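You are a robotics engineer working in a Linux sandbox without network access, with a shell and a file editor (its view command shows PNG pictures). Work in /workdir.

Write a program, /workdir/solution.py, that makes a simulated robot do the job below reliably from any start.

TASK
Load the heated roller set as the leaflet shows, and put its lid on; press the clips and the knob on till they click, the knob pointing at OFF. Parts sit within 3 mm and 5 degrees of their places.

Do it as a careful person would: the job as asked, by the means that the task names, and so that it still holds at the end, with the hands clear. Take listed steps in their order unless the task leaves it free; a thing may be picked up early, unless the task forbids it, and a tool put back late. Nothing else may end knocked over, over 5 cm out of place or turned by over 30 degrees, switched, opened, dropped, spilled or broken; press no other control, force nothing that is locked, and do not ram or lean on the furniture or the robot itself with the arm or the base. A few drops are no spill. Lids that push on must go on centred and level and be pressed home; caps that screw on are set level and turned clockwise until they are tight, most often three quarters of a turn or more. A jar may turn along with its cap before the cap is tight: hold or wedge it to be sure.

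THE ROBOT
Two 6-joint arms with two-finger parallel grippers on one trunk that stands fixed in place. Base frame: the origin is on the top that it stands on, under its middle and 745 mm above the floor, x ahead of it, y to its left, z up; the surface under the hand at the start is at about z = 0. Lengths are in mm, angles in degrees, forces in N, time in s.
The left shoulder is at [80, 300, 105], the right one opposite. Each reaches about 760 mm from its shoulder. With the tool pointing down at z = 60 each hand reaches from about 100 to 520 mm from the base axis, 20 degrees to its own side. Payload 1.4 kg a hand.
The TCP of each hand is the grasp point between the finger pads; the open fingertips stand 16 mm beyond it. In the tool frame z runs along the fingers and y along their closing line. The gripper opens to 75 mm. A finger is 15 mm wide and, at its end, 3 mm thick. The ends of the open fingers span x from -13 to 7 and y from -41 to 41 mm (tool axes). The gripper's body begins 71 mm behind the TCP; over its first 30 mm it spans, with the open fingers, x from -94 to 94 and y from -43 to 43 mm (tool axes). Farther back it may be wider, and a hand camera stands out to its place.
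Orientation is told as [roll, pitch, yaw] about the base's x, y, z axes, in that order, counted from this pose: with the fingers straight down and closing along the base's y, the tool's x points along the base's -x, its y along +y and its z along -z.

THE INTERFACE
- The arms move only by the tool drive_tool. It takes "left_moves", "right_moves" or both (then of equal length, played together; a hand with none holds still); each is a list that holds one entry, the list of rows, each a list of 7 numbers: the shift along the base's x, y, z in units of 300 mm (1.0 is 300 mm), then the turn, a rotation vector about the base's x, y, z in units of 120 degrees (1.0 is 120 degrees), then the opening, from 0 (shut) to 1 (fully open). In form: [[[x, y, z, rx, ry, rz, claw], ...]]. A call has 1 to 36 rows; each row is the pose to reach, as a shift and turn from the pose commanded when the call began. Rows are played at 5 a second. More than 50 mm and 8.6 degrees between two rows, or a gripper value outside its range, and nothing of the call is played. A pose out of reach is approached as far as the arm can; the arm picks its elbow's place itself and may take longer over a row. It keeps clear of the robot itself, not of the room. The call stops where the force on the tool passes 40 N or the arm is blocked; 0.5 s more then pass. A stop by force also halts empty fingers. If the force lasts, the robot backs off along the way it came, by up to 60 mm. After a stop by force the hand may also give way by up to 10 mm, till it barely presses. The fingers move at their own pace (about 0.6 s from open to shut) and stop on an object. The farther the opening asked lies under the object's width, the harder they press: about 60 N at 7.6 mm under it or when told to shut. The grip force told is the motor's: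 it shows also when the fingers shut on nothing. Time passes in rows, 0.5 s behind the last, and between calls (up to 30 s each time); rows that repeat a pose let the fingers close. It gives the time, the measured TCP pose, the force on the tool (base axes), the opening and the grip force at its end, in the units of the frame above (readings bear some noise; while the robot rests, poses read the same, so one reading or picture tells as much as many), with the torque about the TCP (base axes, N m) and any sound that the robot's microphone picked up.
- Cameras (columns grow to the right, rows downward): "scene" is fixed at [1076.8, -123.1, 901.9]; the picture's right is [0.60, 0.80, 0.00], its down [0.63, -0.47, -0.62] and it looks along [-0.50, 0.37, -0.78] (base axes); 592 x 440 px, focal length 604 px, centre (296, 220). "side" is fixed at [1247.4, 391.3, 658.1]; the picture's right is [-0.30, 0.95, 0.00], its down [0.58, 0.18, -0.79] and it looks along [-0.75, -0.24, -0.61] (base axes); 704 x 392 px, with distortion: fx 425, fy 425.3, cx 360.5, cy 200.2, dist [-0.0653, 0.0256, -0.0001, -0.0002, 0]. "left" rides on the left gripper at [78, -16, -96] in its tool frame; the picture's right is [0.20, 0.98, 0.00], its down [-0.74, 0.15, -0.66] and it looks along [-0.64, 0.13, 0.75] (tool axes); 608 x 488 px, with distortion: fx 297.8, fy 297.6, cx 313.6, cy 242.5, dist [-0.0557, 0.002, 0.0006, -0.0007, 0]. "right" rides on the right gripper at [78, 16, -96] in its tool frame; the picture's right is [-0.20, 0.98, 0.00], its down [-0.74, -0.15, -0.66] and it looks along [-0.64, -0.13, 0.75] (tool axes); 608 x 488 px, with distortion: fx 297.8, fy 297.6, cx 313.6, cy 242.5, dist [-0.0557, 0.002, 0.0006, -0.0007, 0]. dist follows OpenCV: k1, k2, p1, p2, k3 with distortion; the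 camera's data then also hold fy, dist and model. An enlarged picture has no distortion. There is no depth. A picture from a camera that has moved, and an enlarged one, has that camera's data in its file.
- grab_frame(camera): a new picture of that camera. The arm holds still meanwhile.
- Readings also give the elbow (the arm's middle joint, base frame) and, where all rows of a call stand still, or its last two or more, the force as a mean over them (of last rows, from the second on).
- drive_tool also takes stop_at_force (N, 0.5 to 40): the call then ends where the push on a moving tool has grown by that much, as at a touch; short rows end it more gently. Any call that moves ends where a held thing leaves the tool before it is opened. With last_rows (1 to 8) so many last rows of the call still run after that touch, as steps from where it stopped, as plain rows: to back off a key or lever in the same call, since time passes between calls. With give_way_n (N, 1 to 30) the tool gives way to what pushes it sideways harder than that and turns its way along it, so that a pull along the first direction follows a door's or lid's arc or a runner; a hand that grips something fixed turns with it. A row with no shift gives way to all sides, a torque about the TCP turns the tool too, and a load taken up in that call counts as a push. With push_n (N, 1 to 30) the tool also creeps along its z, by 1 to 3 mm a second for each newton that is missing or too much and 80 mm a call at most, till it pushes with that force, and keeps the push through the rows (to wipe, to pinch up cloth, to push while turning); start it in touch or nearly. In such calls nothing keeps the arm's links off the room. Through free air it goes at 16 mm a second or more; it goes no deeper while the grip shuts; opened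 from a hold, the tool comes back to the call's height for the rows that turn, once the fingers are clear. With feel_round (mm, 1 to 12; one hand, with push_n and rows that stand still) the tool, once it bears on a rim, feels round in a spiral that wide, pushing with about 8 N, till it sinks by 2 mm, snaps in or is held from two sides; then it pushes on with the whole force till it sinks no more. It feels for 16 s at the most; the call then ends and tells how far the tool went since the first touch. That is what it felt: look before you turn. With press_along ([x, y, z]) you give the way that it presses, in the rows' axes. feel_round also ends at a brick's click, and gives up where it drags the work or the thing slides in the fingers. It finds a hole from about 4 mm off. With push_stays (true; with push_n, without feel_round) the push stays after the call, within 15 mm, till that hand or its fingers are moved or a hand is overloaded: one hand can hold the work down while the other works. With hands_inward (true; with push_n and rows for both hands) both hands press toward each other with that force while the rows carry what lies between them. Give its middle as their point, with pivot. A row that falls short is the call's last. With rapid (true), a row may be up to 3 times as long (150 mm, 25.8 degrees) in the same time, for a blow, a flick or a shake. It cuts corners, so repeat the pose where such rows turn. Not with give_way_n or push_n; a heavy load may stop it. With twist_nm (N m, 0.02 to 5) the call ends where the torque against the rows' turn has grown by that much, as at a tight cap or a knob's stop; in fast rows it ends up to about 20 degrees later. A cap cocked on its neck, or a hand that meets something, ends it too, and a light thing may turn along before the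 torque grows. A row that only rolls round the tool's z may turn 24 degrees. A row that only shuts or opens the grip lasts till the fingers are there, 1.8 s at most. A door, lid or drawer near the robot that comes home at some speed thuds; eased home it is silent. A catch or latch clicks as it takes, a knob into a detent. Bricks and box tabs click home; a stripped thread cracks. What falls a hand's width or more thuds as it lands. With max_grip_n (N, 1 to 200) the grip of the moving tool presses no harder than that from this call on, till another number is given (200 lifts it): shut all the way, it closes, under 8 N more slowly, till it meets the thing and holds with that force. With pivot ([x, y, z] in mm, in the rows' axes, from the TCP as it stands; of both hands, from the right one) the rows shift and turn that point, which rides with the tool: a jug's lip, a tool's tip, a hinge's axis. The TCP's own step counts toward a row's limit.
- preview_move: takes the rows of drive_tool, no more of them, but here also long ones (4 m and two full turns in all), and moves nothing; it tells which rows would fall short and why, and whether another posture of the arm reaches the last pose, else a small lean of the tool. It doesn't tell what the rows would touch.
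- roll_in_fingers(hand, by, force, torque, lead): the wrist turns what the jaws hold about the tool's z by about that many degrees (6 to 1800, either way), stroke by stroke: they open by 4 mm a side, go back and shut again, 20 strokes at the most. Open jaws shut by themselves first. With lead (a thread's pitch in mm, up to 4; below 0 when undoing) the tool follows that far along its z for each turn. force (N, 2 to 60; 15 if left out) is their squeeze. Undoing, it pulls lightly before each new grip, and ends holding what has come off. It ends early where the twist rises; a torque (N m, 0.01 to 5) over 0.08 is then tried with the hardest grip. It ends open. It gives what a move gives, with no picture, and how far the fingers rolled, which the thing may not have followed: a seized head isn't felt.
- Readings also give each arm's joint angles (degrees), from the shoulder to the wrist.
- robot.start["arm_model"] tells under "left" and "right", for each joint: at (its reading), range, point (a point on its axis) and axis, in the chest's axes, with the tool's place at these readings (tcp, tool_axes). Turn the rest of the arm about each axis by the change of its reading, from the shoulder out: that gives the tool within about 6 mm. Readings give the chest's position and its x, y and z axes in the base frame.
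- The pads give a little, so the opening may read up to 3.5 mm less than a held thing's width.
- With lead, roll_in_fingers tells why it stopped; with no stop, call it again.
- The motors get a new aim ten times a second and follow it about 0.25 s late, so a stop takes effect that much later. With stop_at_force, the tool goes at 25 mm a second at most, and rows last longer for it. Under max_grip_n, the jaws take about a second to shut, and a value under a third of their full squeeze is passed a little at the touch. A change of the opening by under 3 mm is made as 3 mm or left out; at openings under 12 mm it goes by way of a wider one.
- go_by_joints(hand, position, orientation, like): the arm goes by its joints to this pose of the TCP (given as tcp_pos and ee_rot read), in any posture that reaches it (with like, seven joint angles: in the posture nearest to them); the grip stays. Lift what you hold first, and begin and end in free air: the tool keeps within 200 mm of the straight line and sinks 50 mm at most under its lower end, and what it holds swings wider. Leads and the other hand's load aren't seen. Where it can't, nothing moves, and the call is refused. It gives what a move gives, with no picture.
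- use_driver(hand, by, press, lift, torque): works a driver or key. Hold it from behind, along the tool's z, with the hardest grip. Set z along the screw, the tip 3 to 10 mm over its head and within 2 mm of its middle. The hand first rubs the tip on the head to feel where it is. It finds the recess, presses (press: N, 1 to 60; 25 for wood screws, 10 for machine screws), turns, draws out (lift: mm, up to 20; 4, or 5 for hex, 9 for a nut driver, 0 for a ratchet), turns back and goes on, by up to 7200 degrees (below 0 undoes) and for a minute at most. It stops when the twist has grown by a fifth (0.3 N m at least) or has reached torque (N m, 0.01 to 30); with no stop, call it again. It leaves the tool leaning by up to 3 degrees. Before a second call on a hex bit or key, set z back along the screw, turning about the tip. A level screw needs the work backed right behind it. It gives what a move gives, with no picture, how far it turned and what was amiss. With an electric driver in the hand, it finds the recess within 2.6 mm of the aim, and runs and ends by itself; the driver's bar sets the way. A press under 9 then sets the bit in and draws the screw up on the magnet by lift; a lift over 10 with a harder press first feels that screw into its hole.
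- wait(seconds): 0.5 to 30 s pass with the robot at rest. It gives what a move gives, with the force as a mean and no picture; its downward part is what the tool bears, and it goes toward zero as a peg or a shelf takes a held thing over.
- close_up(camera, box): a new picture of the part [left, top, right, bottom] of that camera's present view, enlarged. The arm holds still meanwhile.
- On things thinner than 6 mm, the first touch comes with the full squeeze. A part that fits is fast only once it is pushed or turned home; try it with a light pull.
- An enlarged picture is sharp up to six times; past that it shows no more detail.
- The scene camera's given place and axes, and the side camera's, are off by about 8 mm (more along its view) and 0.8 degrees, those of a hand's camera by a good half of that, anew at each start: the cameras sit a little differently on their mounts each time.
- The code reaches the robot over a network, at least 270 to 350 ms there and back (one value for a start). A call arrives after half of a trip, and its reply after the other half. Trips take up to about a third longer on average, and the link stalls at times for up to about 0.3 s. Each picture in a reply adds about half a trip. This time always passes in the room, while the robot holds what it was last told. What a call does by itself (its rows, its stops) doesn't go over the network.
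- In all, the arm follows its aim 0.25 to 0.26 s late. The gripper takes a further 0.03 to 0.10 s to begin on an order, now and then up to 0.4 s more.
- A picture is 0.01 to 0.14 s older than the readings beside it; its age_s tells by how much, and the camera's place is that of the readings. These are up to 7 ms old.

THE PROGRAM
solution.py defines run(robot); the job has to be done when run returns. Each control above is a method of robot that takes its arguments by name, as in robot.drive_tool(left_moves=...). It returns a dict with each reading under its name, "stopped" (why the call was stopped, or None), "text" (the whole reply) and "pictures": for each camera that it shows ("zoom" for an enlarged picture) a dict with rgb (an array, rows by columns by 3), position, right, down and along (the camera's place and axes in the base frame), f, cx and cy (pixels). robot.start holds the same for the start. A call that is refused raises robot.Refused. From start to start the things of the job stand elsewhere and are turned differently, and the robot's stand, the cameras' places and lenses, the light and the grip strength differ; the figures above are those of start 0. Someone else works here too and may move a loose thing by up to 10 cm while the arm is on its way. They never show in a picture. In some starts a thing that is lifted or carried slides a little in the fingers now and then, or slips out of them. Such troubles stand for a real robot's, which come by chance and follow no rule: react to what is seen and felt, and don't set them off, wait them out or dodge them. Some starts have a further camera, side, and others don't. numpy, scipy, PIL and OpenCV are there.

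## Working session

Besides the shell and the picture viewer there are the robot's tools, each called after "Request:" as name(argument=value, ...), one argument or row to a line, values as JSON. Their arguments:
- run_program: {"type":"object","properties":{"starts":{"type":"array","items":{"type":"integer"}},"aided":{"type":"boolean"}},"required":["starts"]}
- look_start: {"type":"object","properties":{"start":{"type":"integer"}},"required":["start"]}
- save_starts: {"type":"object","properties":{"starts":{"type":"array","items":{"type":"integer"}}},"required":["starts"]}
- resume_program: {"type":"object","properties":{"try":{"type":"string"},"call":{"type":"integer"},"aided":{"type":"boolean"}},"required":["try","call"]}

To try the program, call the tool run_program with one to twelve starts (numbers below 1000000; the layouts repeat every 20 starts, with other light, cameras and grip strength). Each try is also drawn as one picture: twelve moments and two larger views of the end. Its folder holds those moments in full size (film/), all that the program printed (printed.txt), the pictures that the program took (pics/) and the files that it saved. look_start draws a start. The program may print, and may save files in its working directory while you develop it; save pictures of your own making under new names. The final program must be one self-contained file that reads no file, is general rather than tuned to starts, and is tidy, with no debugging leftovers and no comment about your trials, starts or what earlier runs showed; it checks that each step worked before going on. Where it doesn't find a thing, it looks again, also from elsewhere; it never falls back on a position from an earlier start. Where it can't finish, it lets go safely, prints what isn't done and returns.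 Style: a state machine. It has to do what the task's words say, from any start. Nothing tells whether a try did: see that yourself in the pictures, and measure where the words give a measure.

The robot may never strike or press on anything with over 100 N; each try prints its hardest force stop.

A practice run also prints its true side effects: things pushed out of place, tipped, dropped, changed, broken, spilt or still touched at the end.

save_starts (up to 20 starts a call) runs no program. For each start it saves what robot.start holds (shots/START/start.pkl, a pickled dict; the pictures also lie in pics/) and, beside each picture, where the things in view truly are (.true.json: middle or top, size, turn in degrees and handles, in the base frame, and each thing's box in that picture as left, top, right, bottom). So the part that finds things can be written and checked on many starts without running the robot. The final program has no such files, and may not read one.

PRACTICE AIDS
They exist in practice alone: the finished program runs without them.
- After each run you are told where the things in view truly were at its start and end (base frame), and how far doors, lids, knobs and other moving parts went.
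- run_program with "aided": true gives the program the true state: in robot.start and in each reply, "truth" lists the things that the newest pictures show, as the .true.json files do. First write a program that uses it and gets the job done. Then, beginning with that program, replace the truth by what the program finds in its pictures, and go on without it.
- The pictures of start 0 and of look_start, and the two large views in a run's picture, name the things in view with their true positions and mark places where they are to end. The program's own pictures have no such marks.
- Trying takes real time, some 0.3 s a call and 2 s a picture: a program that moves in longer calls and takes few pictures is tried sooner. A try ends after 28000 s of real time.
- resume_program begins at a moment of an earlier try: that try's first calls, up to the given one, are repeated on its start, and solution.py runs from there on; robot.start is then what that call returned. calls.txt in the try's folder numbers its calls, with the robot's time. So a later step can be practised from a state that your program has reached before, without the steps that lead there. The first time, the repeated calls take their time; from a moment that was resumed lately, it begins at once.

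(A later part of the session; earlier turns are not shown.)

Request:
run_program(
  starts=[0,1,2,3,4,5,6,7,8,9,10,11],
  aided=true,
)

```text
start 0: the program ran to its end; ended at 562 s after 185 calls; force stops 0; side effects: none; picture: runs/034_start0/film.png
truly, at the start (base frame, mm): roller heater middle [552.0, 121.0, 53.0], turned -179.0 degrees; large roller middle [345.0, 258.0, 40.0], turned -179.0 degrees; large roller middle [280.0, 191.0, 40.0], turned -179.0 degrees; large roller middle [215.0, 124.0, 40.0], turned -179.0 degrees; roller lid middle [827.0, 166.0, 57.0], turned -89.0 degrees; large roller middle [348.0, 60.0, 40.0], turned -179.0 degrees; medium roller middle [279.0, 257.0, 40.0], turned -179.0 degrees; medium roller middle [214.0, 190.0, 40.0], turned -179.0 degrees; medium roller middle [347.0, 126.0, 40.0], turned -179.0 degrees; medium roller middle [282.0, 59.0, 40.0], turned -179.0 degrees; small roller middle [213.0, 256.0, 40.0], turned -179.0 degrees; small roller middle [346.0, 192.0, 40.0], turned -179.0 degrees; small roller middle [281.0, 125.0, 40.0], turned -179.0 degrees; small roller middle [217.0, 58.0, 40.0], turned -179.0 degrees; roller clip middle [670.0, 268.0, 27.0], turned -174.0 degrees; roller clip middle [610.0, 267.0, 27.0], turned 173.0 degrees
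truly, at the end (base frame, mm): roller heater middle [552.0, 121.0, 53.0], turned -179.0 degrees; large roller middle [345.0, 258.0, 40.0], turned -179.0 degrees; large roller middle [280.0, 191.0, 40.0], turned -179.0 degrees; large roller middle [215.0, 124.0, 40.0], turned -179.0 degrees; roller lid middle [827.0, 166.0, 57.0], turned -89.0 degrees; large roller middle [348.0, 60.0, 40.0], turned -179.0 degrees; medium roller middle [279.0, 257.0, 40.0], turned -179.0 degrees; medium roller middle [214.0, 190.0, 40.0], turned -179.0 degrees; medium roller middle [347.0, 126.0, 40.0], turned -179.0 degrees; medium roller middle [282.0, 59.0, 40.0], turned -179.0 degrees; small roller middle [213.0, 256.0, 40.0], turned -179.0 degrees; small roller middle [346.0, 192.0, 40.0], turned -179.0 degrees; small roller middle [281.0, 125.0, 40.0], turned -179.0 degrees; small roller middle [217.0, 58.0, 40.0], turned -179.0 degrees; roller clip middle [436.0, 47.0, 69.0], turned -178.0 degrees; roller clip middle [286.0, -16.0, 19.0], turned 0.0 degrees
t 560.6 troubles ["('T', (0, 0), (2, 180), 3)", 'the clip is not to be made out', 'there is no clear way', 'there is no clear way', 'the clip is not where it was', 'there is no clear way', 'left 2']

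start 1: the program ran to its end; ended at 463 s after 152 calls; force stops 0; side effects: hr clip0 is still touched; picture: runs/034_start1/film.png
truly, at the start (base frame, mm): roller heater middle [553.0, 137.0, 53.0], turned 180.0 degrees; large roller middle [349.0, 278.0, 40.0], turned 180.0 degrees; large roller middle [283.0, 213.0, 40.0], turned 180.0 degrees; large roller middle [216.0, 147.0, 40.0], turned 180.0 degrees; roller lid middle [829.0, 175.0, 57.0], turned -90.0 degrees; large roller middle [348.0, 80.0, 40.0], turned 180.0 degrees; medium roller middle [283.0, 279.0, 40.0], turned 180.0 degrees; medium roller middle [217.0, 213.0, 40.0], turned 180.0 degrees; medium roller middle [348.0, 146.0, 40.0], turned 180.0 degrees; medium roller middle [282.0, 81.0, 40.0], turned 180.0 degrees; small roller middle [217.0, 279.0, 40.0], turned 180.0 degrees; small roller middle [349.0, 212.0, 40.0], turned 180.0 degrees; small roller middle [282.0, 147.0, 40.0], turned 180.0 degrees; small roller middle [216.0, 81.0, 40.0], turned 180.0 degrees; roller clip middle [674.0, 281.0, 27.0], turned -175.0 degrees; roller clip middle [614.0, 281.0, 27.0], turned 172.0 degrees
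truly, at the end (base frame, mm): roller heater middle [553.0, 137.0, 53.0], turned 180.0 degrees; large roller middle [349.0, 278.0, 40.0], turned 180.0 degrees; large roller middle [283.0, 213.0, 40.0], turned 180.0 degrees; large roller middle [216.0, 147.0, 40.0], turned 180.0 degrees; roller lid middle [829.0, 175.0, 57.0], turned -90.0 degrees; large roller middle [348.0, 80.0, 40.0], turned 180.0 degrees; medium roller middle [283.0, 279.0, 40.0], turned 180.0 degrees; medium roller middle [217.0, 213.0, 40.0], turned 180.0 degrees; medium roller middle [348.0, 146.0, 40.0], turned 180.0 degrees; medium roller middle [282.0, 81.0, 40.0], turned 180.0 degrees; small roller middle [217.0, 279.0, 40.0], turned 180.0 degrees; small roller middle [349.0, 212.0, 40.0], turned 180.0 degrees; small roller middle [282.0, 147.0, 40.0], turned 180.0 degrees; small roller middle [216.0, 81.0, 40.0], turned 180.0 degrees; roller clip middle [711.0, 283.0, 164.0], turned 169.0 degrees; roller clip middle [614.0, 281.0, 27.0], turned 172.0 degrees
t 462.5 troubles ["('T', (1, 90), (3, 0), 0)", 'things are not where they were', 'there is no room to set the clip down', 'there is no room to set the clip down', 'there is no room to set the clip down', 'there is no room to set the clip down', 'there is no room to set the clip down', 'left 2']

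start 2: the program ran to its end; ended at 394 s after 155 calls; force stops 0; side effects: hr clip3 is still touched; picture: runs/034_start2/film.png
truly, at the start (base frame, mm): roller heater middle [548.0, 119.0, 53.0], turned 180.0 degrees; large roller middle [343.0, 260.0, 40.0], turned 180.0 degrees; large roller middle [277.0, 194.0, 40.0], turned 180.0 degrees; large roller middle [211.0, 129.0, 40.0], turned 180.0 degrees; roller lid middle [823.0, 159.0, 57.0], turned -90.0 degrees; large roller middle [343.0, 62.0, 40.0], turned 180.0 degrees; medium roller middle [277.0, 260.0, 40.0], turned 180.0 degrees; medium roller middle [211.0, 195.0, 40.0], turned 180.0 degrees; medium roller middle [343.0, 128.0, 40.0], turned 180.0 degrees; medium roller middle [277.0, 62.0, 40.0], turned 180.0 degrees; small roller middle [211.0, 261.0, 40.0], turned 180.0 degrees; small roller middle [343.0, 194.0, 40.0], turned 180.0 degrees; small roller middle [277.0, 128.0, 40.0], turned 180.0 degrees; small roller middle [211.0, 63.0, 40.0], turned 180.0 degrees; roller clip middle [668.0, 264.0, 27.0], turned -175.0 degrees; roller clip middle [608.0, 264.0, 27.0], turned 172.0 degrees
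truly, at the end (base frame, mm): roller heater middle [548.0, 119.0, 53.0], turned 180.0 degrees; large roller middle [343.0, 260.0, 40.0], turned 180.0 degrees; large roller middle [277.0, 194.0, 40.0], turned 180.0 degrees; large roller middle [211.0, 129.0, 40.0], turned 180.0 degrees; roller lid middle [823.0, 159.0, 57.0], turned -90.0 degrees; large roller middle [343.0, 62.0, 40.0], turned 180.0 degrees; medium roller middle [277.0, 260.0, 40.0], turned 180.0 degrees; medium roller middle [211.0, 195.0, 40.0], turned 180.0 degrees; medium roller middle [343.0, 128.0, 40.0], turned 180.0 degrees; medium roller middle [277.0, 62.0, 40.0], turned 180.0 degrees; small roller middle [211.0, 261.0, 40.0], turned 180.0 degrees; small roller middle [343.0, 194.0, 40.0], turned 180.0 degrees; small roller middle [277.0, 128.0, 40.0], turned 180.0 degrees; small roller middle [211.0, 63.0, 40.0], turned 180.0 degrees; roller clip middle [430.0, 82.0, 69.0], turned 180.0 degrees; roller clip middle [612.0, 293.0, 21.0], turned 172.0 degrees
t 394.1 troubles ["('T', (0, -90), (2, 45), 3)", 'there is no room to set the clip down', 'there is no room to set the clip down', 'there is no room to set the clip down', 'there is no room to set the clip down', 'there is no room to set the clip down', 'there is no room to set the clip down', 'there is no room to set the clip down', 'left 1']

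start 3: the program ran to its end; ended at 361 s after 138 calls; force stops 0; side effects: hr clip0 is still touched; picture: runs/034_start3/film.png
truly, at the start (base frame, mm): roller heater middle [549.0, 124.0, 53.0], turned -179.0 degrees; large roller middle [342.0, 260.0, 40.0], turned -179.0 degrees; large roller middle [277.0, 193.0, 40.0], turned -179.0 degrees; large roller middle [212.0, 126.0, 40.0], turned -179.0 degrees; roller lid middle [823.0, 168.0, 57.0], turned -89.0 degrees; large roller middle [345.0, 62.0, 40.0], turned -179.0 degrees; medium roller middle [276.0, 259.0, 40.0], turned -179.0 degrees; medium roller middle [211.0, 192.0, 40.0], turned -179.0 degrees; medium roller middle [344.0, 128.0, 40.0], turned -179.0 degrees; medium roller middle [279.0, 61.0, 40.0], turned -179.0 degrees; small roller middle [210.0, 258.0, 40.0], turned -179.0 degrees; small roller middle [343.0, 194.0, 40.0], turned -179.0 degrees; small roller middle [278.0, 127.0, 40.0], turned -179.0 degrees; small roller middle [213.0, 60.0, 40.0], turned -179.0 degrees; roller clip middle [666.0, 271.0, 27.0], turned -174.0 degrees; roller clip middle [606.0, 270.0, 27.0], turned 173.0 degrees
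truly, at the end (base frame, mm): roller heater middle [549.0, 124.0, 53.0], turned -179.0 degrees; large roller middle [342.0, 260.0, 40.0], turned -179.0 degrees; large roller middle [277.0, 193.0, 40.0], turned -179.0 degrees; large roller middle [212.0, 126.0, 40.0], turned -179.0 degrees; roller lid middle [826.0, 220.0, 57.0], turned -89.0 degrees; large roller middle [345.0, 62.0, 40.0], turned -179.0 degrees; medium roller middle [276.0, 259.0, 40.0], turned -179.0 degrees; medium roller middle [211.0, 192.0, 40.0], turned -179.0 degrees; medium roller middle [344.0, 128.0, 40.0], turned -179.0 degrees; medium roller middle [279.0, 61.0, 40.0], turned -179.0 degrees; small roller middle [210.0, 258.0, 40.0], turned -179.0 degrees; small roller middle [343.0, 194.0, 40.0], turned -179.0 degrees; small roller middle [278.0, 127.0, 40.0], turned -179.0 degrees; small roller middle [213.0, 60.0, 40.0], turned -179.0 degrees; roller clip middle [700.0, 275.0, 158.0], turned 169.0 degrees; roller clip middle [606.0, 270.0, 27.0], turned 173.0 degrees
t 360.8 troubles ["('T', (3, 0), (1, 135), 0)", 'things are not where they were', 'there is no room to set the clip down', 'there is no room to set the clip down', 'there is no room to set the clip down', 'there is no room to set the clip down', 'there is no room to set the clip down', 'left 2']

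start 4: the program ran to its end; ended at 561 s after 197 calls; force stops 0; side effects: hr clip0 is still touched; picture: runs/034_start4/film.png
truly, at the start (base frame, mm): roller heater middle [553.0, 117.0, 53.0], turned -178.0 degrees; large roller middle [343.0, 249.0, 40.0], turned -178.0 degrees; large roller middle [280.0, 180.0, 40.0], turned -178.0 degrees; large roller middle [216.0, 112.0, 40.0], turned -178.0 degrees; roller lid middle [827.0, 167.0, 57.0], turned -88.0 degrees; large roller middle [351.0, 51.0, 40.0], turned -178.0 degrees; medium roller middle [277.0, 246.0, 40.0], turned -178.0 degrees; medium roller middle [214.0, 178.0, 40.0], turned -178.0 degrees; medium roller middle [348.0, 117.0, 40.0], turned -178.0 degrees; medium roller middle [285.0, 48.0, 40.0], turned -178.0 degrees; small roller middle [211.0, 244.0, 40.0], turned -178.0 degrees; small roller middle [346.0, 183.0, 40.0], turned -178.0 degrees; small roller middle [282.0, 114.0, 40.0], turned -178.0 degrees; small roller middle [219.0, 46.0, 40.0], turned -178.0 degrees; roller clip middle [668.0, 266.0, 27.0], turned -173.0 degrees; roller clip middle [608.0, 264.0, 27.0], turned 174.0 degrees
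truly, at the end (base frame, mm): roller heater middle [556.0, 90.0, 53.0], turned 178.0 degrees; large roller middle [343.0, 249.0, 40.0], turned -178.0 degrees; large roller middle [280.0, 180.0, 40.0], turned -178.0 degrees; large roller middle [216.0, 112.0, 40.0], turned -178.0 degrees; roller lid middle [827.0, 167.0, 57.0], turned -88.0 degrees; large roller middle [351.0, 51.0, 40.0], turned -178.0 degrees; medium roller middle [277.0, 246.0, 40.0], turned -178.0 degrees; medium roller middle [214.0, 178.0, 40.0], turned -178.0 degrees; medium roller middle [348.0, 117.0, 40.0], turned -178.0 degrees; medium roller middle [285.0, 48.0, 40.0], turned -178.0 degrees; small roller middle [211.0, 244.0, 40.0], turned -178.0 degrees; small roller middle [346.0, 183.0, 40.0], turned -178.0 degrees; small roller middle [282.0, 114.0, 40.0], turned -178.0 degrees; small roller middle [219.0, 46.0, 40.0], turned -178.0 degrees; roller clip middle [666.0, 237.0, 146.0], turned 173.0 degrees; roller clip middle [234.0, 292.0, 27.0], turned -127.0 degrees
t 561.1 troubles ["('T', (1, 0), (3, -90), 0)", 'things are not where they were', 'there is no clear way', 'there is no room to set the clip down', 'there is no room to set the clip down', 'left 2']

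start 5: the program ran to its end; ended at 490 s after 163 calls; force stops 0; side effects: hr clip1 is still touched; picture: runs/034_start5/film.png
truly, at the start (base frame, mm): roller heater middle [544.0, 125.0, 53.0], turned 179.0 degrees; large roller middle [341.0, 268.0, 40.0], turned 179.0 degrees; large roller middle [274.0, 203.0, 40.0], turned 179.0 degrees; large roller middle [208.0, 138.0, 40.0], turned 179.0 degrees; roller lid middle [820.0, 162.0, 57.0], turned -91.0 degrees; large roller middle [339.0, 70.0, 40.0], turned 179.0 degrees; medium roller middle [275.0, 269.0, 40.0], turned 179.0 degrees; medium roller middle [208.0, 204.0, 40.0], turned 179.0 degrees; medium roller middle [339.0, 136.0, 40.0], turned 179.0 degrees; medium roller middle [273.0, 71.0, 40.0], turned 179.0 degrees; small roller middle [209.0, 270.0, 40.0], turned 179.0 degrees; small roller middle [340.0, 202.0, 40.0], turned 179.0 degrees; small roller middle [274.0, 137.0, 40.0], turned 179.0 degrees; small roller middle [207.0, 72.0, 40.0], turned 179.0 degrees; roller clip middle [666.0, 269.0, 27.0], turned -176.0 degrees; roller clip middle [606.0, 269.0, 27.0], turned 171.0 degrees
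truly, at the end (base frame, mm): roller heater middle [544.0, 125.0, 53.0], turned 179.0 degrees; large roller middle [341.0, 268.0, 40.0], turned 179.0 degrees; large roller middle [274.0, 203.0, 40.0], turned 179.0 degrees; large roller middle [208.0, 138.0, 40.0], turned 179.0 degrees; roller lid middle [820.0, 162.0, 57.0], turned -91.0 degrees; large roller middle [339.0, 70.0, 40.0], turned 179.0 degrees; medium roller middle [275.0, 269.0, 40.0], turned 179.0 degrees; medium roller middle [208.0, 204.0, 40.0], turned 179.0 degrees; medium roller middle [339.0, 136.0, 40.0], turned 179.0 degrees; medium roller middle [273.0, 71.0, 40.0], turned 179.0 degrees; small roller middle [209.0, 270.0, 40.0], turned 179.0 degrees; small roller middle [340.0, 202.0, 40.0], turned 179.0 degrees; small roller middle [274.0, 137.0, 40.0], turned 179.0 degrees; small roller middle [207.0, 72.0, 40.0], turned 179.0 degrees; roller clip middle [425.0, 55.0, 69.0], turned 178.0 degrees; roller clip middle [640.0, 265.0, 146.0], turned -13.0 degrees
t 490.1 troubles ["('T', (2, -45), (0, 90), 3)", 'things are not where they were', 'there is no clear way', 'there is no room to set the clip down', 'there is no room to set the clip down', 'there is no room to set the clip down', 'there is no room to set the clip down', 'left 2']

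start 6: the program ran to its end; ended at 565 s after 181 calls; force stops 0; side effects: none; picture: runs/034_start6/film.png
truly, at the start (base frame, mm): roller heater middle [546.0, 123.0, 53.0], turned 178.0 degrees; large roller middle [346.0, 269.0, 40.0], turned 178.0 degrees; large roller middle [278.0, 206.0, 40.0], turned 178.0 degrees; large roller middle [210.0, 142.0, 40.0], turned 178.0 degrees; roller lid middle [822.0, 154.0, 57.0], turned -92.0 degrees; large roller middle [339.0, 72.0, 40.0], turned 178.0 degrees; medium roller middle [280.0, 272.0, 40.0], turned 178.0 degrees; medium roller middle [212.0, 208.0, 40.0], turned 178.0 degrees; medium roller middle [341.0, 137.0, 40.0], turned 178.0 degrees; medium roller middle [273.0, 74.0, 40.0], turned 178.0 degrees; small roller middle [214.0, 274.0, 40.0], turned 178.0 degrees; small roller middle [344.0, 203.0, 40.0], turned 178.0 degrees; small roller middle [276.0, 140.0, 40.0], turned 178.0 degrees; small roller middle [207.0, 76.0, 40.0], turned 178.0 degrees; roller clip middle [671.0, 264.0, 27.0], turned -177.0 degrees; roller clip middle [611.0, 266.0, 27.0], turned 170.0 degrees
truly, at the end (base frame, mm): roller heater middle [546.0, 123.0, 53.0], turned 178.0 degrees; large roller middle [346.0, 269.0, 40.0], turned 178.0 degrees; large roller middle [278.0, 206.0, 40.0], turned 178.0 degrees; large roller middle [210.0, 142.0, 40.0], turned 178.0 degrees; roller lid middle [822.0, 154.0, 57.0], turned -92.0 degrees; large roller middle [339.0, 71.0, 40.0], turned 179.0 degrees; medium roller middle [280.0, 272.0, 40.0], turned 178.0 degrees; medium roller middle [212.0, 208.0, 40.0], turned 178.0 degrees; medium roller middle [341.0, 137.0, 40.0], turned 178.0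 degrees; medium roller middle [273.0, 74.0, 40.0], turned 178.0 degrees; small roller middle [214.0, 274.0, 40.0], turned 178.0 degrees; small roller middle [344.0, 203.0, 40.0], turned 178.0 degrees; small roller middle [276.0, 140.0, 40.0], turned 178.0 degrees; small roller middle [207.0, 76.0, 40.0], turned 178.0 degrees; roller clip middle [641.0, 262.0, 19.0], turned 3.0 degrees; roller clip middle [611.0, 266.0, 27.0], turned 170.0 degrees
t 564.3 troubles ["('T', (0, 180), (3, 180), 1)", 'things are not where they were', 'there is no clear way', 'there is no clear way', 'left 2']

start 7: the program ran to its end; ended at 600 s after 222 calls; force stops 3, the hardest at 40 N; side effects: none; picture: runs/034_start7/film.png
truly, at the start (base frame, mm): roller heater middle [551.0, 112.0, 53.0], turned 180.0 degrees; large roller middle [347.0, 253.0, 40.0], turned 180.0 degrees; large roller middle [280.0, 187.0, 40.0], turned 180.0 degrees; large roller middle [214.0, 121.0, 40.0], turned 180.0 degrees; roller lid middle [826.0, 151.0, 57.0], turned -90.0 degrees; large roller middle [346.0, 55.0, 40.0], turned 180.0 degrees; medium roller middle [281.0, 253.0, 40.0], turned 180.0 degrees; medium roller middle [214.0, 187.0, 40.0], turned 180.0 degrees; medium roller middle [346.0, 121.0, 40.0], turned 180.0 degrees; medium roller middle [280.0, 55.0, 40.0], turned 180.0 degrees; small roller middle [215.0, 253.0, 40.0], turned 180.0 degrees; small roller middle [346.0, 187.0, 40.0], turned 180.0 degrees; small roller middle [280.0, 121.0, 40.0], turned 180.0 degrees; small roller middle [214.0, 55.0, 40.0], turned 180.0 degrees; roller clip middle [672.0, 257.0, 27.0], turned -175.0 degrees; roller clip middle [612.0, 257.0, 27.0], turned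 172.0 degrees
truly, at the end (base frame, mm): roller heater middle [551.0, 112.0, 53.0], turned 180.0 degrees; large roller middle [347.0, 253.0, 40.0], turned 180.0 degrees; large roller middle [280.0, 187.0, 40.0], turned 180.0 degrees; large roller middle [214.0, 121.0, 40.0], turned 180.0 degrees; roller lid middle [826.0, 151.0, 57.0], turned -90.0 degrees; large roller middle [346.0, 55.0, 40.0], turned 180.0 degrees; medium roller middle [281.0, 253.0, 40.0], turned 180.0 degrees; medium roller middle [214.0, 187.0, 40.0], turned 180.0 degrees; medium roller middle [346.0, 121.0, 40.0], turned 180.0 degrees; medium roller middle [280.0, 55.0, 40.0], turned 180.0 degrees; small roller middle [215.0, 253.0, 40.0], turned 180.0 degrees; small roller middle [346.0, 187.0, 40.0], turned 180.0 degrees; small roller middle [280.0, 121.0, 40.0], turned 180.0 degrees; small roller middle [214.0, 55.0, 40.0], turned 180.0 degrees; roller clip middle [433.0, 74.0, 69.0], turned -179.0 degrees; roller clip middle [616.0, 286.0, 21.0], turned 172.0 degrees
t 599.5 troubles ["('T', (1, -135), (2, 90), 0)", 'the arm was stopped: stopped in row 7 (left ', 'the arm was stopped: stopped in row 17 (left', 'the arm was stopped: stopped in row 7 (left ', 'the clip is not where it was', 'things are not where they were', 'the clip is not where it was', 'there is no clear way', 'left 1']

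start 8: the program ran to its end; ended at 486 s after 238 calls; force stops 0; side effects: none; picture: runs/034_start8/film.png
truly, at the start (base frame, mm): roller heater middle [547.0, 131.0, 53.0], turned 179.0 degrees; large roller middle [344.0, 274.0, 40.0], turned 179.0 degrees; large roller middle [277.0, 209.0, 40.0], turned 179.0 degrees; large roller middle [210.0, 144.0, 40.0], turned 179.0 degrees; roller lid middle [823.0, 166.0, 57.0], turned -91.0 degrees; large roller middle [341.0, 76.0, 40.0], turned 179.0 degrees; medium roller middle [278.0, 275.0, 40.0], turned 179.0 degrees; medium roller middle [211.0, 210.0, 40.0], turned 179.0 degrees; medium roller middle [342.0, 142.0, 40.0], turned 179.0 degrees; medium roller middle [275.0, 77.0, 40.0], turned 179.0 degrees; small roller middle [212.0, 276.0, 40.0], turned 179.0 degrees; small roller middle [343.0, 208.0, 40.0], turned 179.0 degrees; small roller middle [276.0, 143.0, 40.0], turned 179.0 degrees; small roller middle [209.0, 78.0, 40.0], turned 179.0 degrees; roller clip middle [669.0, 274.0, 27.0], turned -176.0 degrees; roller clip middle [609.0, 275.0, 27.0], turned 171.0 degrees
truly, at the end (base frame, mm): roller heater middle [552.0, 112.0, 53.0], turned 177.0 degrees; large roller middle [344.0, 274.0, 40.0], turned 179.0 degrees; large roller middle [277.0, 209.0, 40.0], turned 179.0 degrees; large roller middle [210.0, 144.0, 40.0], turned 179.0 degrees; roller lid middle [823.0, 166.0, 57.0], turned -91.0 degrees; large roller middle [341.0, 76.0, 40.0], turned 179.0 degrees; medium roller middle [278.0, 275.0, 40.0], turned 179.0 degrees; medium roller middle [342.0, 142.0, 40.0], turned 179.0 degrees; medium roller middle [275.0, 77.0, 40.0], turned 179.0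 degrees; small roller middle [567.0, 163.0, 82.0], turned 104.0 degrees; small roller middle [515.0, 166.0, 82.0], turned 165.0 degrees; small roller middle [276.0, 143.0, 40.0], turned 179.0 degrees; small roller middle [618.0, 161.0, 82.0], turned -127.0 degrees; roller clip middle [669.0, 274.0, 27.0], turned -176.0 degrees; roller clip middle [434.0, 114.0, 69.0], turned 178.0 degrees; roller clip middle [432.0, 80.0, 69.0], turned 177.0 degrees
t 484.9 troubles ["('H', 27)", 'the hand does not come to its place', 'left 0']

start 9: the program ran to its end; ended at 433 s after 213 calls; force stops 0; side effects: none; picture: runs/034_start9/film.png
truly, at the start (base frame, mm): roller heater middle [544.0, 128.0, 53.0], turned 179.0 degrees; large roller middle [341.0, 272.0, 40.0], turned 179.0 degrees; large roller middle [274.0, 207.0, 40.0], turned 179.0 degrees; large roller middle [207.0, 142.0, 40.0], turned 179.0 degrees; roller lid middle [819.0, 163.0, 57.0], turned -91.0 degrees; large roller middle [337.0, 74.0, 40.0], turned 179.0 degrees; medium roller middle [275.0, 273.0, 40.0], turned 179.0 degrees; medium roller middle [208.0, 208.0, 40.0], turned 179.0 degrees; medium roller middle [339.0, 140.0, 40.0], turned 179.0 degrees; medium roller middle [272.0, 75.0, 40.0], turned 179.0 degrees; small roller middle [209.0, 274.0, 40.0], turned 179.0 degrees; small roller middle [340.0, 206.0, 40.0], turned 179.0 degrees; small roller middle [273.0, 141.0, 40.0], turned 179.0 degrees; small roller middle [206.0, 76.0, 40.0], turned 179.0 degrees; roller clip middle [666.0, 271.0, 27.0], turned -176.0 degrees; roller clip middle [606.0, 272.0, 27.0], turned 171.0 degrees
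truly, at the end (base frame, mm): roller heater middle [548.0, 132.0, 53.0], turned 178.0 degrees; large roller middle [341.0, 272.0, 40.0], turned 179.0 degrees; large roller middle [207.0, 142.0, 40.0], turned 179.0 degrees; roller lid middle [819.0, 163.0, 57.0], turned -91.0 degrees; large roller middle [337.0, 74.0, 40.0], turned 179.0 degrees; medium roller middle [275.0, 273.0, 40.0], turned 179.0 degrees; medium roller middle [339.0, 140.0, 40.0], turned 179.0 degrees; medium roller middle [272.0, 75.0, 40.0], turned 179.0 degrees; small roller middle [209.0, 274.0, 40.0], turned 179.0 degrees; small roller middle [561.0, 183.0, 82.0], turned 172.0 degrees; small roller middle [509.0, 185.0, 82.0], turned 168.0 degrees; small roller middle [613.0, 181.0, 82.0], turned -119.0 degrees; roller clip middle [666.0, 271.0, 27.0], turned -176.0 degrees; roller clip middle [429.0, 132.0, 69.0], turned 178.0 degrees; roller clip middle [428.0, 98.0, 69.0], turned 178.0 degrees; roller clip middle [427.0, 65.0, 69.0], turned 178.0 degrees
t 432.6 troubles ["('H', 33)", 'left 0']

start 10: the program ran to its end; ended at 414 s after 198 calls; force stops 0; side effects: hr clip1 on the floor; hr clip3 is still touched; picture: runs/034_start10/film.png
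truly, at the start (base frame, mm): roller heater middle [554.0, 125.0, 53.0], turned -179.0 degrees; large roller middle [347.0, 262.0, 40.0], turned -179.0 degrees; large roller middle [282.0, 195.0, 40.0], turned -179.0 degrees; large roller middle [216.0, 128.0, 40.0], turned -179.0 degrees; roller lid middle [828.0, 169.0, 57.0], turned -89.0 degrees; large roller middle [349.0, 64.0, 40.0], turned -179.0 degrees; medium roller middle [281.0, 261.0, 40.0], turned -179.0 degrees; medium roller middle [216.0, 194.0, 40.0], turned -179.0 degrees; medium roller middle [348.0, 130.0, 40.0], turned -179.0 degrees; medium roller middle [283.0, 63.0, 40.0], turned -179.0 degrees; small roller middle [215.0, 260.0, 40.0], turned -179.0 degrees; small roller middle [347.0, 196.0, 40.0], turned -179.0 degrees; small roller middle [282.0, 129.0, 40.0], turned -179.0 degrees; small roller middle [217.0, 62.0, 40.0], turned -179.0 degrees; roller clip middle [671.0, 271.0, 27.0], turned -174.0 degrees; roller clip middle [611.0, 271.0, 27.0], turned 173.0 degrees
truly, at the end (base frame, mm): roller heater middle [569.0, 169.0, 53.0], turned -164.0 degrees; large roller middle [347.0, 262.0, 40.0], turned -179.0 degrees; large roller middle [282.0, 195.0, 40.0], turned -179.0 degrees; large roller middle [216.0, 128.0, 40.0], turned -179.0 degrees; roller lid middle [828.0, 169.0, 57.0], turned -89.0 degrees; large roller middle [349.0, 64.0, 40.0], turned -179.0 degrees; medium roller middle [281.0, 261.0, 40.0], turned -179.0 degrees; medium roller middle [348.0, 130.0, 40.0], turned -179.0 degrees; medium roller middle [283.0, 63.0, 40.0], turned -179.0 degrees; small roller middle [616.0, 237.0, 82.0], turned -108.0 degrees; small roller middle [515.0, 208.0, 82.0], turned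 173.0 degrees; small roller middle [282.0, 129.0, 40.0], turned -179.0 degrees; small roller middle [566.0, 223.0, 82.0], turned -130.0 degrees; roller clip middle [667.0, 309.0, 27.0], turned -164.0 degrees; roller clip middle [1043.0, 247.0, -733.0], turned -142.0 degrees; roller clip middle [546.0, 287.0, 27.0], turned -146.0 degrees
t 413.4 troubles ["('H', 22)", 'the heater is not where it was', 'things are not where they were', 'a finger landed on the clip', 'a finger landed on the clip', 'a finger landed on the clip', 'a finger landed on the clip', 'left 3']

start 11: the program ran to its end; ended at 497 s after 248 calls; force stops 0; side effects: none; picture: runs/034_start11/film.png
truly, at the start (base frame, mm): roller heater middle [552.0, 132.0, 53.0], turned 178.0 degrees; large roller middle [351.0, 277.0, 40.0], turned 178.0 degrees; large roller middle [283.0, 213.0, 40.0], turned 178.0 degrees; large roller middle [215.0, 149.0, 40.0], turned 178.0 degrees; roller lid middle [828.0, 164.0, 57.0], turned -92.0 degrees; large roller middle [345.0, 79.0, 40.0], turned 178.0 degrees; medium roller middle [285.0, 279.0, 40.0], turned 178.0 degrees; medium roller middle [217.0, 215.0, 40.0], turned 178.0 degrees; medium roller middle [347.0, 145.0, 40.0], turned 178.0 degrees; medium roller middle [279.0, 81.0, 40.0], turned 178.0 degrees; small roller middle [219.0, 280.0, 40.0], turned 178.0 degrees; small roller middle [349.0, 211.0, 40.0], turned 178.0 degrees; small roller middle [281.0, 147.0, 40.0], turned 178.0 degrees; small roller middle [213.0, 83.0, 40.0], turned 178.0 degrees; roller clip middle [676.0, 273.0, 27.0], turned -177.0 degrees; roller clip middle [616.0, 275.0, 27.0], turned 170.0 degrees
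truly, at the end (base frame, mm): roller heater middle [566.0, 132.0, 53.0], turned -175.0 degrees; large roller middle [351.0, 277.0, 40.0], turned 178.0 degrees; large roller middle [283.0, 213.0, 40.0], turned 178.0 degrees; large roller middle [215.0, 149.0, 40.0], turned 178.0 degrees; roller lid middle [828.0, 164.0, 57.0], turned -92.0 degrees; large roller middle [345.0, 79.0, 40.0], turned 178.0 degrees; medium roller middle [285.0, 279.0, 40.0], turned 178.0 degrees; medium roller middle [217.0, 215.0, 40.0], turned 178.0 degrees; medium roller middle [347.0, 145.0, 40.0], turned 178.0 degrees; medium roller middle [279.0, 81.0, 40.0], turned 178.0 degrees; small roller middle [624.0, 189.0, 82.0], turned -116.0 degrees; small roller middle [521.0, 180.0, 82.0], turned 168.0 degrees; small roller middle [281.0, 147.0, 40.0], turned 178.0 degrees; small roller middle [573.0, 185.0, 82.0], turned -111.0 degrees; roller clip middle [449.0, 117.0, 69.0], turned -174.0 degrees; roller clip middle [614.0, 291.0, 27.0], turned -166.0 degrees
t 496.9 troubles ["('H', 30)", 'the heater is not where it was', 'things are not where they were', 'a finger landed on the clip', 'left 0']
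```

```bash
cd /workdir; cat > tr2.sh <<'EOF'
#!/bin/sh
# tr2.sh run [n]: short view of a trace
grep -vE '^    (fit|settled)|look #|seated|pushed|SOUND|\] (choose|carry|align|insert|release|press|verify)$|inserted release' runs/$1/trace.txt | cut -c1-${3:-250} | head -${2:-60}
EOF
chmod +x tr2.sh; for n in 0 1 2; do echo "=== $n"; ./tr2.sh 034_start$n 45; done
```

```text
=== 0
[0 0s] find_heater
[4 6s] calibrate
[18 34s] search
found [('Clip', array([539., 269.,  28.]), False), ('Clip', array([479., 267.,  26.]), False), ('Clip', array([660., 271.,  26.]), False), ('Clip', array([598., 270.,  26.]), False)]
PLAN ('T', (0, 0), (2, 180), 3)
[39 108s] search
found [('Clip', array([662., 270.,  25.]), True), ('FallenClip', array([510., 265.,  18.]), True), ('FallenClip', array([570., 274.,  19.]), True)]
[55 168s] examine
examined [658.  270.2  27.5] [-0. -0.  1.] z heading -121 truth [([670.0, 268.0, 27.0], -174.0, 0), ([580.0, 271.0, 19.0], -6.0, 94)]
[61 208s] approach
[67 222s] grasp
[98 278s] examine
examine: the clip is not to be made out
[104 288s] recover
[106 295s] search
found [('FallenClip', array([568., 277.,  23.]), True), ('Clip', array([378., -60.,  29.]), True)]
[116 336s] examine
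examined [564.9 273.   18.4] [-1.  -0.  -0.1] z heading 174 truth [([436.0, 47.0, 69.0], -178.0, 0), ([580.0, 271.0, 19.0], -6.0, 94)]
[122 351s] examine
examine: there is no clear way
[125 360s] recover
[127 366s] search
found [('Clip', array([565., 273.,  18.]), False), ('Clip', array([378., -60.,  29.]), True)]
[129 370s] examine
examine: there is no clear way
[132 375s] recover
[134 380s] search
found [('Clip', array([567., 273.,  19.]), False), ('FallenClip', array([508., 265.,  19.]), True)]
[150 438s] examine
examined [508.3 264.5  20.3] [-1.   0.  -0.1] z heading -3 truth [([436.0, 47.0, 69.0], -178.0, 0), ([580.0, 271.0, 19.0], -6.0, 94)]
[156 479s] make_room
[156 479s] approach
[161 492s] grasp
[163 496s] set_down
[170 520s] examine
examined [276.4 -15.2  18.8] [-1.  -0.  -0.1] z heading -180 truth [([436.0, 47.0, 69.0], -178.0, 0), ([286.0, -16.0, 19.0], 0.0, 94)]
[176 531s] approach
approach: the clip is not where it was
[178 542s] recover
[180 547s] search
found [('Clip', array([509., 265.,  19.]), False), ('Clip', array([368., -52.,  27.]), True)]
[182 552s] examine
examine: there is no clear way
=== 1
[0 0s] find_heater
[4 6s] calibrate
[18 33s] search
found [('Clip', array([552., 282.,  27.]), False), ('Clip', array([493., 282.,  26.]), False), ('Clip', array([611., 281.,  26.]), False), ('Clip', array([675., 280.,  25.]), False)]
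PLAN ('T', (1, 90), (3, 0), 0)
[42 116s] search
found [('Clip', array([494., 281.,  25.]), True), ('FallenClip', array([552., 313.,  20.]), True), ('FallenClip', array([704., 284.,  19.]), True)]
[58 178s] examine
examined [492.3 281.   28.1] [ 0. -0.  1.] z heading -44 truth [([705.0, 284.0, 19.0], 5.0, 94), ([614.0, 281.0, 27.0], 172.0, 0)]
[64 218s] approach
[69 232s] grasp
[100 284s] examine
examined [550.7 312.8  21.9] [ 0.  1. -0.] z heading 96 truth [([705.0, 284.0, 19.0], 5.0, 94), ([614.0, 281.0, 27.0], 172.0, 0)]
[106 295s] examine
examined [700.6 283.8  20.5] [-1.   0.  -0.1] z heading 6 truth [([705.0, 284.0, 19.0], 5.0, 94), ([614.0, 281.0, 27.0], 172.0, 0)]
[112 306s] make_room
[112 306s] approach
approach: things are not where they were
[114 315s] recover
[116 320s] search
found [('Clip', array([703., 285.,  19.]), False), ('FallenClip', array([551., 314.,  21.]), True)]
[132 387s] examine
examined [550.8 313.2  21.8] [0. 1. 0.] z heading 96 truth [([705.0, 284.0, 19.0], 5.0, 94), ([614.0, 281.0, 27.0], 172.0, 0)]
[138 427s] make_room
[138 427s] approach
[145 444s] grasp
[147 448s] set_down
set_down: there is no room to set the clip down
[147 448s] recover
[148 452s] set_down
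set_down: there is no room to set the clip down
[148 452s] recover
[149 454s] set_down
set_down: there is no room to set the clip down
[149 454s] recover
[150 457s] set_down
set_down: there is no room to set the clip down
[150 457s] recover
[151 460s] set_down
set_down: there is no room to set the clip down
[151 460s] recover
=== 2
[0 0s] find_heater
[4 6s] calibrate
[18 34s] search
found [('Clip', array([606., 269.,  25.]), False), ('Clip', array([668., 269.,  26.]), False), ('Clip', array([546., 269.,  28.]), False), ('Clip', array([487., 268.,  27.]), False)]
PLAN ('T', (0, -90), (2, 45), 3)
[38 108s] search
found [('Clip', array([498., 294.,  25.]), True), ('Clip', array([669., 268.,  26.]), True), ('FallenClip', array([488., 237.,  19.]), True), ('FallenClip', array([613., 297.,  19.]), True)]
[54 170s] examine
examined [496.1 294.   28.4] [ 0. -0.  1.] z heading -74 truth [([668.0, 264.0, 27.0], -175.0, 0), ([612.0, 293.0, 21.0], 172.0, 90)]
[60 198s] approach
[65 212s] grasp
[93 260s] examine
examined [666.3 267.8  27.4] [-0. -0.  1.] z heading -135 truth [([668.0, 264.0, 27.0], -175.0, 0), ([612.0, 293.0, 21.0], 172.0, 90)]
[99 271s] approach
[104 284s] grasp
[130 330s] examine
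examined [484.6 237.6  21.7] [-0.  1. -0.] z heading -94 truth [([430.0, 82.0, 69.0], 180.0, 0), ([612.0, 293.0, 21.0], 172.0, 90)]
[136 341s] examine
examined [610.3 297.2  21.7] [ 0.  1. -0.] z heading 83 truth [([430.0, 82.0, 69.0], 180.0, 0), ([612.0, 293.0, 21.0], 172.0, 90)]
[142 354s] make_room
[142 354s] approach
[147 369s] grasp
[149 373s] set_down
set_down: there is no room to set the clip down
[149 373s] recover
[150 377s] set_down
set_down: there is no room to set the clip down
[150 377s] recover
[151 381s] set_down
set_down: there is no room to set the clip down
[151 381s] recover
[152 384s] set_down
set_down: there is no room to set the clip down
[152 384s] recover
[153 388s] set_down
set_down: there is no room to set the clip down
[153 388s] recover
[154 391s] set_down
set_down: there is no room to set the clip down
[154 391s] recover
[155 394s] set_down
set_down: there is no room to set the clip down
```

```bash
cd /workdir; for n in 4 7 8 9 10 11; do echo "=== $n"; ./tr2.sh 034_start$n 60 200| grep -vE 'no room|find_heater|calibrate|\] (grasp|approach)'; done
```

```text
=== 4
[18 32s] search
found [('Clip', array([537., 265.,  28.]), False), ('Clip', array([480., 262.,  25.]), False), ('Clip', array([658., 270.,  27.]), False), ('Clip', array([596., 267.,  27.]), False)]
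PLAN ('T', (1, 0), (3, -90), 0)
[42 111s] search
found [('Clip', array([479., 261.,  26.]), True), ('FallenClip', array([569., 267.,  19.]), True), ('FallenClip', array([662., 242.,  20.]), True)]
[58 171s] examine
examined [477.3 261.   28.5] [ 0. -0.  1.] z heading -79 truth [([671.0, 237.0, 21.0], -173.0, 90), ([608.0, 264.0, 27.0], 175.0, 0)]
[94 265s] examine
examined [574.2 266.3  19.9] [-1.  -0.  -0.1] z heading 4 truth [([671.0, 237.0, 21.0], -173.0, 90), ([608.0, 264.0, 27.0], 175.0, 0)]
[100 276s] examine
examined [660.8 241.4  21.8] [ 0.  1. -0.] z heading -82 truth [([671.0, 237.0, 21.0], -173.0, 90), ([608.0, 264.0, 27.0], 175.0, 0)]
[106 288s] make_room
[114 305s] set_down
[122 328s] make_room
[122 328s] push_heater
heater [548.3  94.7   0. ] -1.2041574519805294 [([556.0, 90.0, 53.0], 178.0, 0)]
[135 360s] examine
examined [666.3 242.2  22.1] [ 0.  1. -0.] z heading -82 truth [([671.0, 237.0, 21.0], -173.0, 90), ([234.0, 292.0, 27.0], -127.0, 0)]
[141 368s] make_room
approach: things are not where they were
[145 379s] recover
[147 385s] search
found [('FallenClip', array([662., 242.,  21.]), True), ('Clip', array([386., -68.,  28.]), True)]
[155 410s] examine
examined [661.4 242.5  21. ] [ 0.  1. -0.] z heading -82 truth [([671.0, 237.0, 21.0], -173.0, 90), ([234.0, 292.0, 27.0], -127.0, 0)]
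[161 424s] examine
examine: there is no clear way
[164 432s] recover
[166 437s] search
found [('Clip', array([662., 242.,  20.]), False), ('FallenClip', array([568., 267.,  19.]), True)]
[182 496s] examine
examined [568.3 267.6  20. ] [-1.   0.  -0.1] z heading 3 truth [([671.0, 237.0, 21.0], -173.0, 90), ([234.0, 292.0, 27.0], -127.0, 0)]
[188 534s] make_room
[195 551s] set_down
[195 551s] recover
[196 557s] set_down
[196 557s] recover
=== 7
[18 34s] search
found [('Clip', array([473., 249.,  26.]), False), ('Clip', array([660., 246.,  26.]), False), ('Clip', array([600., 246.,  27.]), False), ('Clip', array([537., 250.,  28.]), False)]
PLAN ('T', (1, -135), (2, 90), 0)
STOPPED 34 stopped in row 7 (left hand): the force on the tool passed its limit at 40 N (the readings are from after the stop); the commanded pose is now the measured one
provoke the arm was stopped: stopped in row 7 (left hand): the force on the tool passed its limit at 40 N (the readings are from after the stop); the commanded pose is now the measured one
[43 119s] search
found [('Clip', array([473., 249.,  25.]), True), ('Clip', array([598., 282.,  28.]), True), ('FallenClip', array([537., 217.,  18.]), True)]
[59 182s] examine
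examined [471.7 248.7  28.1] [ 0. -0.  1.] z heading -82 truth [([672.0, 257.0, 27.0], -175.0, 0), ([616.0, 286.0, 21.0], 172.0, 90)]
[98 272s] examine
STOPPED 102 stopped in row 17 (left hand): the force on the tool passed its limit at 40 N (the readings are from after the stop); the commanded pose is now the measured one
examine: the arm was stopped: stopped in row 17 (left hand): the force on the tool passed its limit at 40 N (the readings are from after the stop); the commanded pose is now the measured one
[102 284s] recover
STOPPED 104 stopped in row 7 (left hand): the force on the tool passed its limit at 40 N (the readings are from after the stop); the commanded pose is now the measured one
recover: the arm was stopped: stopped in row 7 (left hand): the force on the tool passed its limit at 40 N (the readings are from after the stop); the commanded pose is now the measured one
[104 288s] recover
[106 291s] search
found [('Clip', array([598., 282.,  28.]), True), ('FallenClip', array([535., 218.,  19.]), True)]
[110 299s] examine
examined [607.6 274.   25.7] [ 0.  1. -0.] z heading 81 truth [([672.0, 257.0, 27.0], -175.0, 0), ([616.0, 286.0, 21.0], 172.0, 90)]
[116 308s] examine
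examined [534.  216.8  22.5] [ 0.  1. -0.] z heading -92 truth [([672.0, 257.0, 27.0], -175.0, 0), ([616.0, 286.0, 21.0], 172.0, 90)]
[122 324s] make_room
approach: the clip is not where it was
[124 331s] recover
[126 337s] search
found [('Clip', array([649., 267.,  30.]), True), ('Clip', array([600., 281.,  27.]), True)]
[132 354s] examine
examined [638.2 270.7  27.7] [-0. -0.  1.] z heading -145 truth [([654.0, 281.0, 27.0], -176.0, 0), ([616.0, 286.0, 21.0], 172.0, 90)]
[169 426s] examine
examined [597.4 275.6  21.4] [ 0.  1. -0.] z heading 81 truth [([433.0, 74.0, 69.0], -179.0, 0), ([616.0, 286.0, 21.0], 172.0, 90)]
[175 436s] make_room
approach: things are not where they were
[177 446s] recover
[179 451s] search
found [('Clip', array([600., 281.,  27.]), True)]
[183 464s] examine
examined [598.  275.1  20.4] [ 0.  1. -0.] z heading 81 truth [([433.0, 74.0, 69.0], -179.0, 0), ([616.0, 286.0, 21.0], 172.0, 90)]
[189 476s] make_room
approach: the clip is not where it was
[191 487s] recover
[193 492s] search
found [('Clip', array([358., -68.,  27.]), True)]
[201 522s] examine
examine: there is no clear way
[204 529s] recover
[206 534s] search
found [('FallenClip', array([600., 276.,  18.]), True), ('FallenClip', array([535., 218.,  18.]), True)]
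=== 8
[18 32s] search
found [('Clip', array([545., 272.,  28.]), False), ('Clip', array([484., 272.,  26.]), False), ('Clip', array([668., 268.,  25.]), False), ('Clip', array([603., 270.,  26.]), False)]
PLAN ('H', 27)
align: the hand does not come to its place
[46 117s] recover
heater [550.  152.3   0. ] 4.628541567636657 [([555.0, 156.0, 53.0], -175.0, 0)]
[186 379s] make_room
[186 379s] push_heater
heater [548.1 109.4   0. ] -2.720699633622565 [([552.0, 112.0, 53.0], 177.0, 0)]
=== 9
[18 33s] search
found [('Clip', array([539., 264.,  28.]), False), ('Clip', array([479., 264.,  27.]), False), ('Clip', array([660., 260.,  27.]), False), ('Clip', array([598., 262.,  26.]), False)]
PLAN ('H', 33)
heater [539.8 144.2   0. ] 1.3674840927267773 [([548.0, 154.0, 53.0], -178.0, 0)]
[135 284s] make_room
[135 284s] push_heater
heater [539.2 122.    0. ] -2.6682702317369085 [([548.0, 132.0, 53.0], 178.0, 0)]
=== 10
[18 32s] search
found [('Clip', array([494., 262.,  27.]), False), ('Clip', array([675., 261.,  26.]), False), ('Clip', array([553., 262.,  28.]), False), ('Clip', array([612., 262.,  25.]), False), ('Clip', array([6
PLAN ('H', 22)
provoke: the heater is not where it was
[112 243s] recover
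[114 248s] search
found [('Clip', array([494., 259.,  24.]), False), ('Clip', array([675., 261.,  26.]), False), ('Clip', array([553., 262.,  28.]), False), ('Clip', array([612., 262.,  25.]), False), ('Clip', array([6
approach: things are not where they were
[118 255s] recover
[120 260s] search
found [('Clip', array([492., 260.,  27.]), False), ('Clip', array([675., 261.,  26.]), False), ('Clip', array([612., 262.,  25.]), False)]
[131 283s] set_down
press: a finger landed on the clip
[168 362s] recover
press: a finger landed on the clip
[178 379s] recover
press: a finger landed on the clip
[188 396s] recover
press: a finger landed on the clip
=== 11
[18 32s] search
found [('Clip', array([566., 277.,  28.]), False), ('Clip', array([688., 272.,  25.]), False), ('Clip', array([627., 275.,  25.]), False), ('Clip', array([505., 278.,  27.]), False)]
PLAN ('H', 30)
provoke: the heater is not where it was
[107 231s] recover
[109 235s] search
found [('Clip', array([566., 277.,  26.]), False), ('Clip', array([688., 272.,  25.]), False), ('Clip', array([627., 275.,  25.]), False), ('Clip', array([507., 278.,  26.]), False)]
[143 294s] make_room
[143 294s] push_heater
heater [575.7 132.    0. ] 5.407867001825252 [([566.0, 132.0, 53.0], -175.0, 0)]
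approach: things are not where they were
[192 392s] recover
[194 397s] search
found [('Clip', array([685., 291.,  26.]), True)]
[196 401s] examine
examined [684.3 290.6  26.3] [-0. -0.  1.] z heading -127 truth [([674.0, 291.0, 27.0], -166.0, 0), ([614.0, 291.0, 27.0], -166.0, 0)]
press: a finger landed on the clip
[230 468s] recover
```

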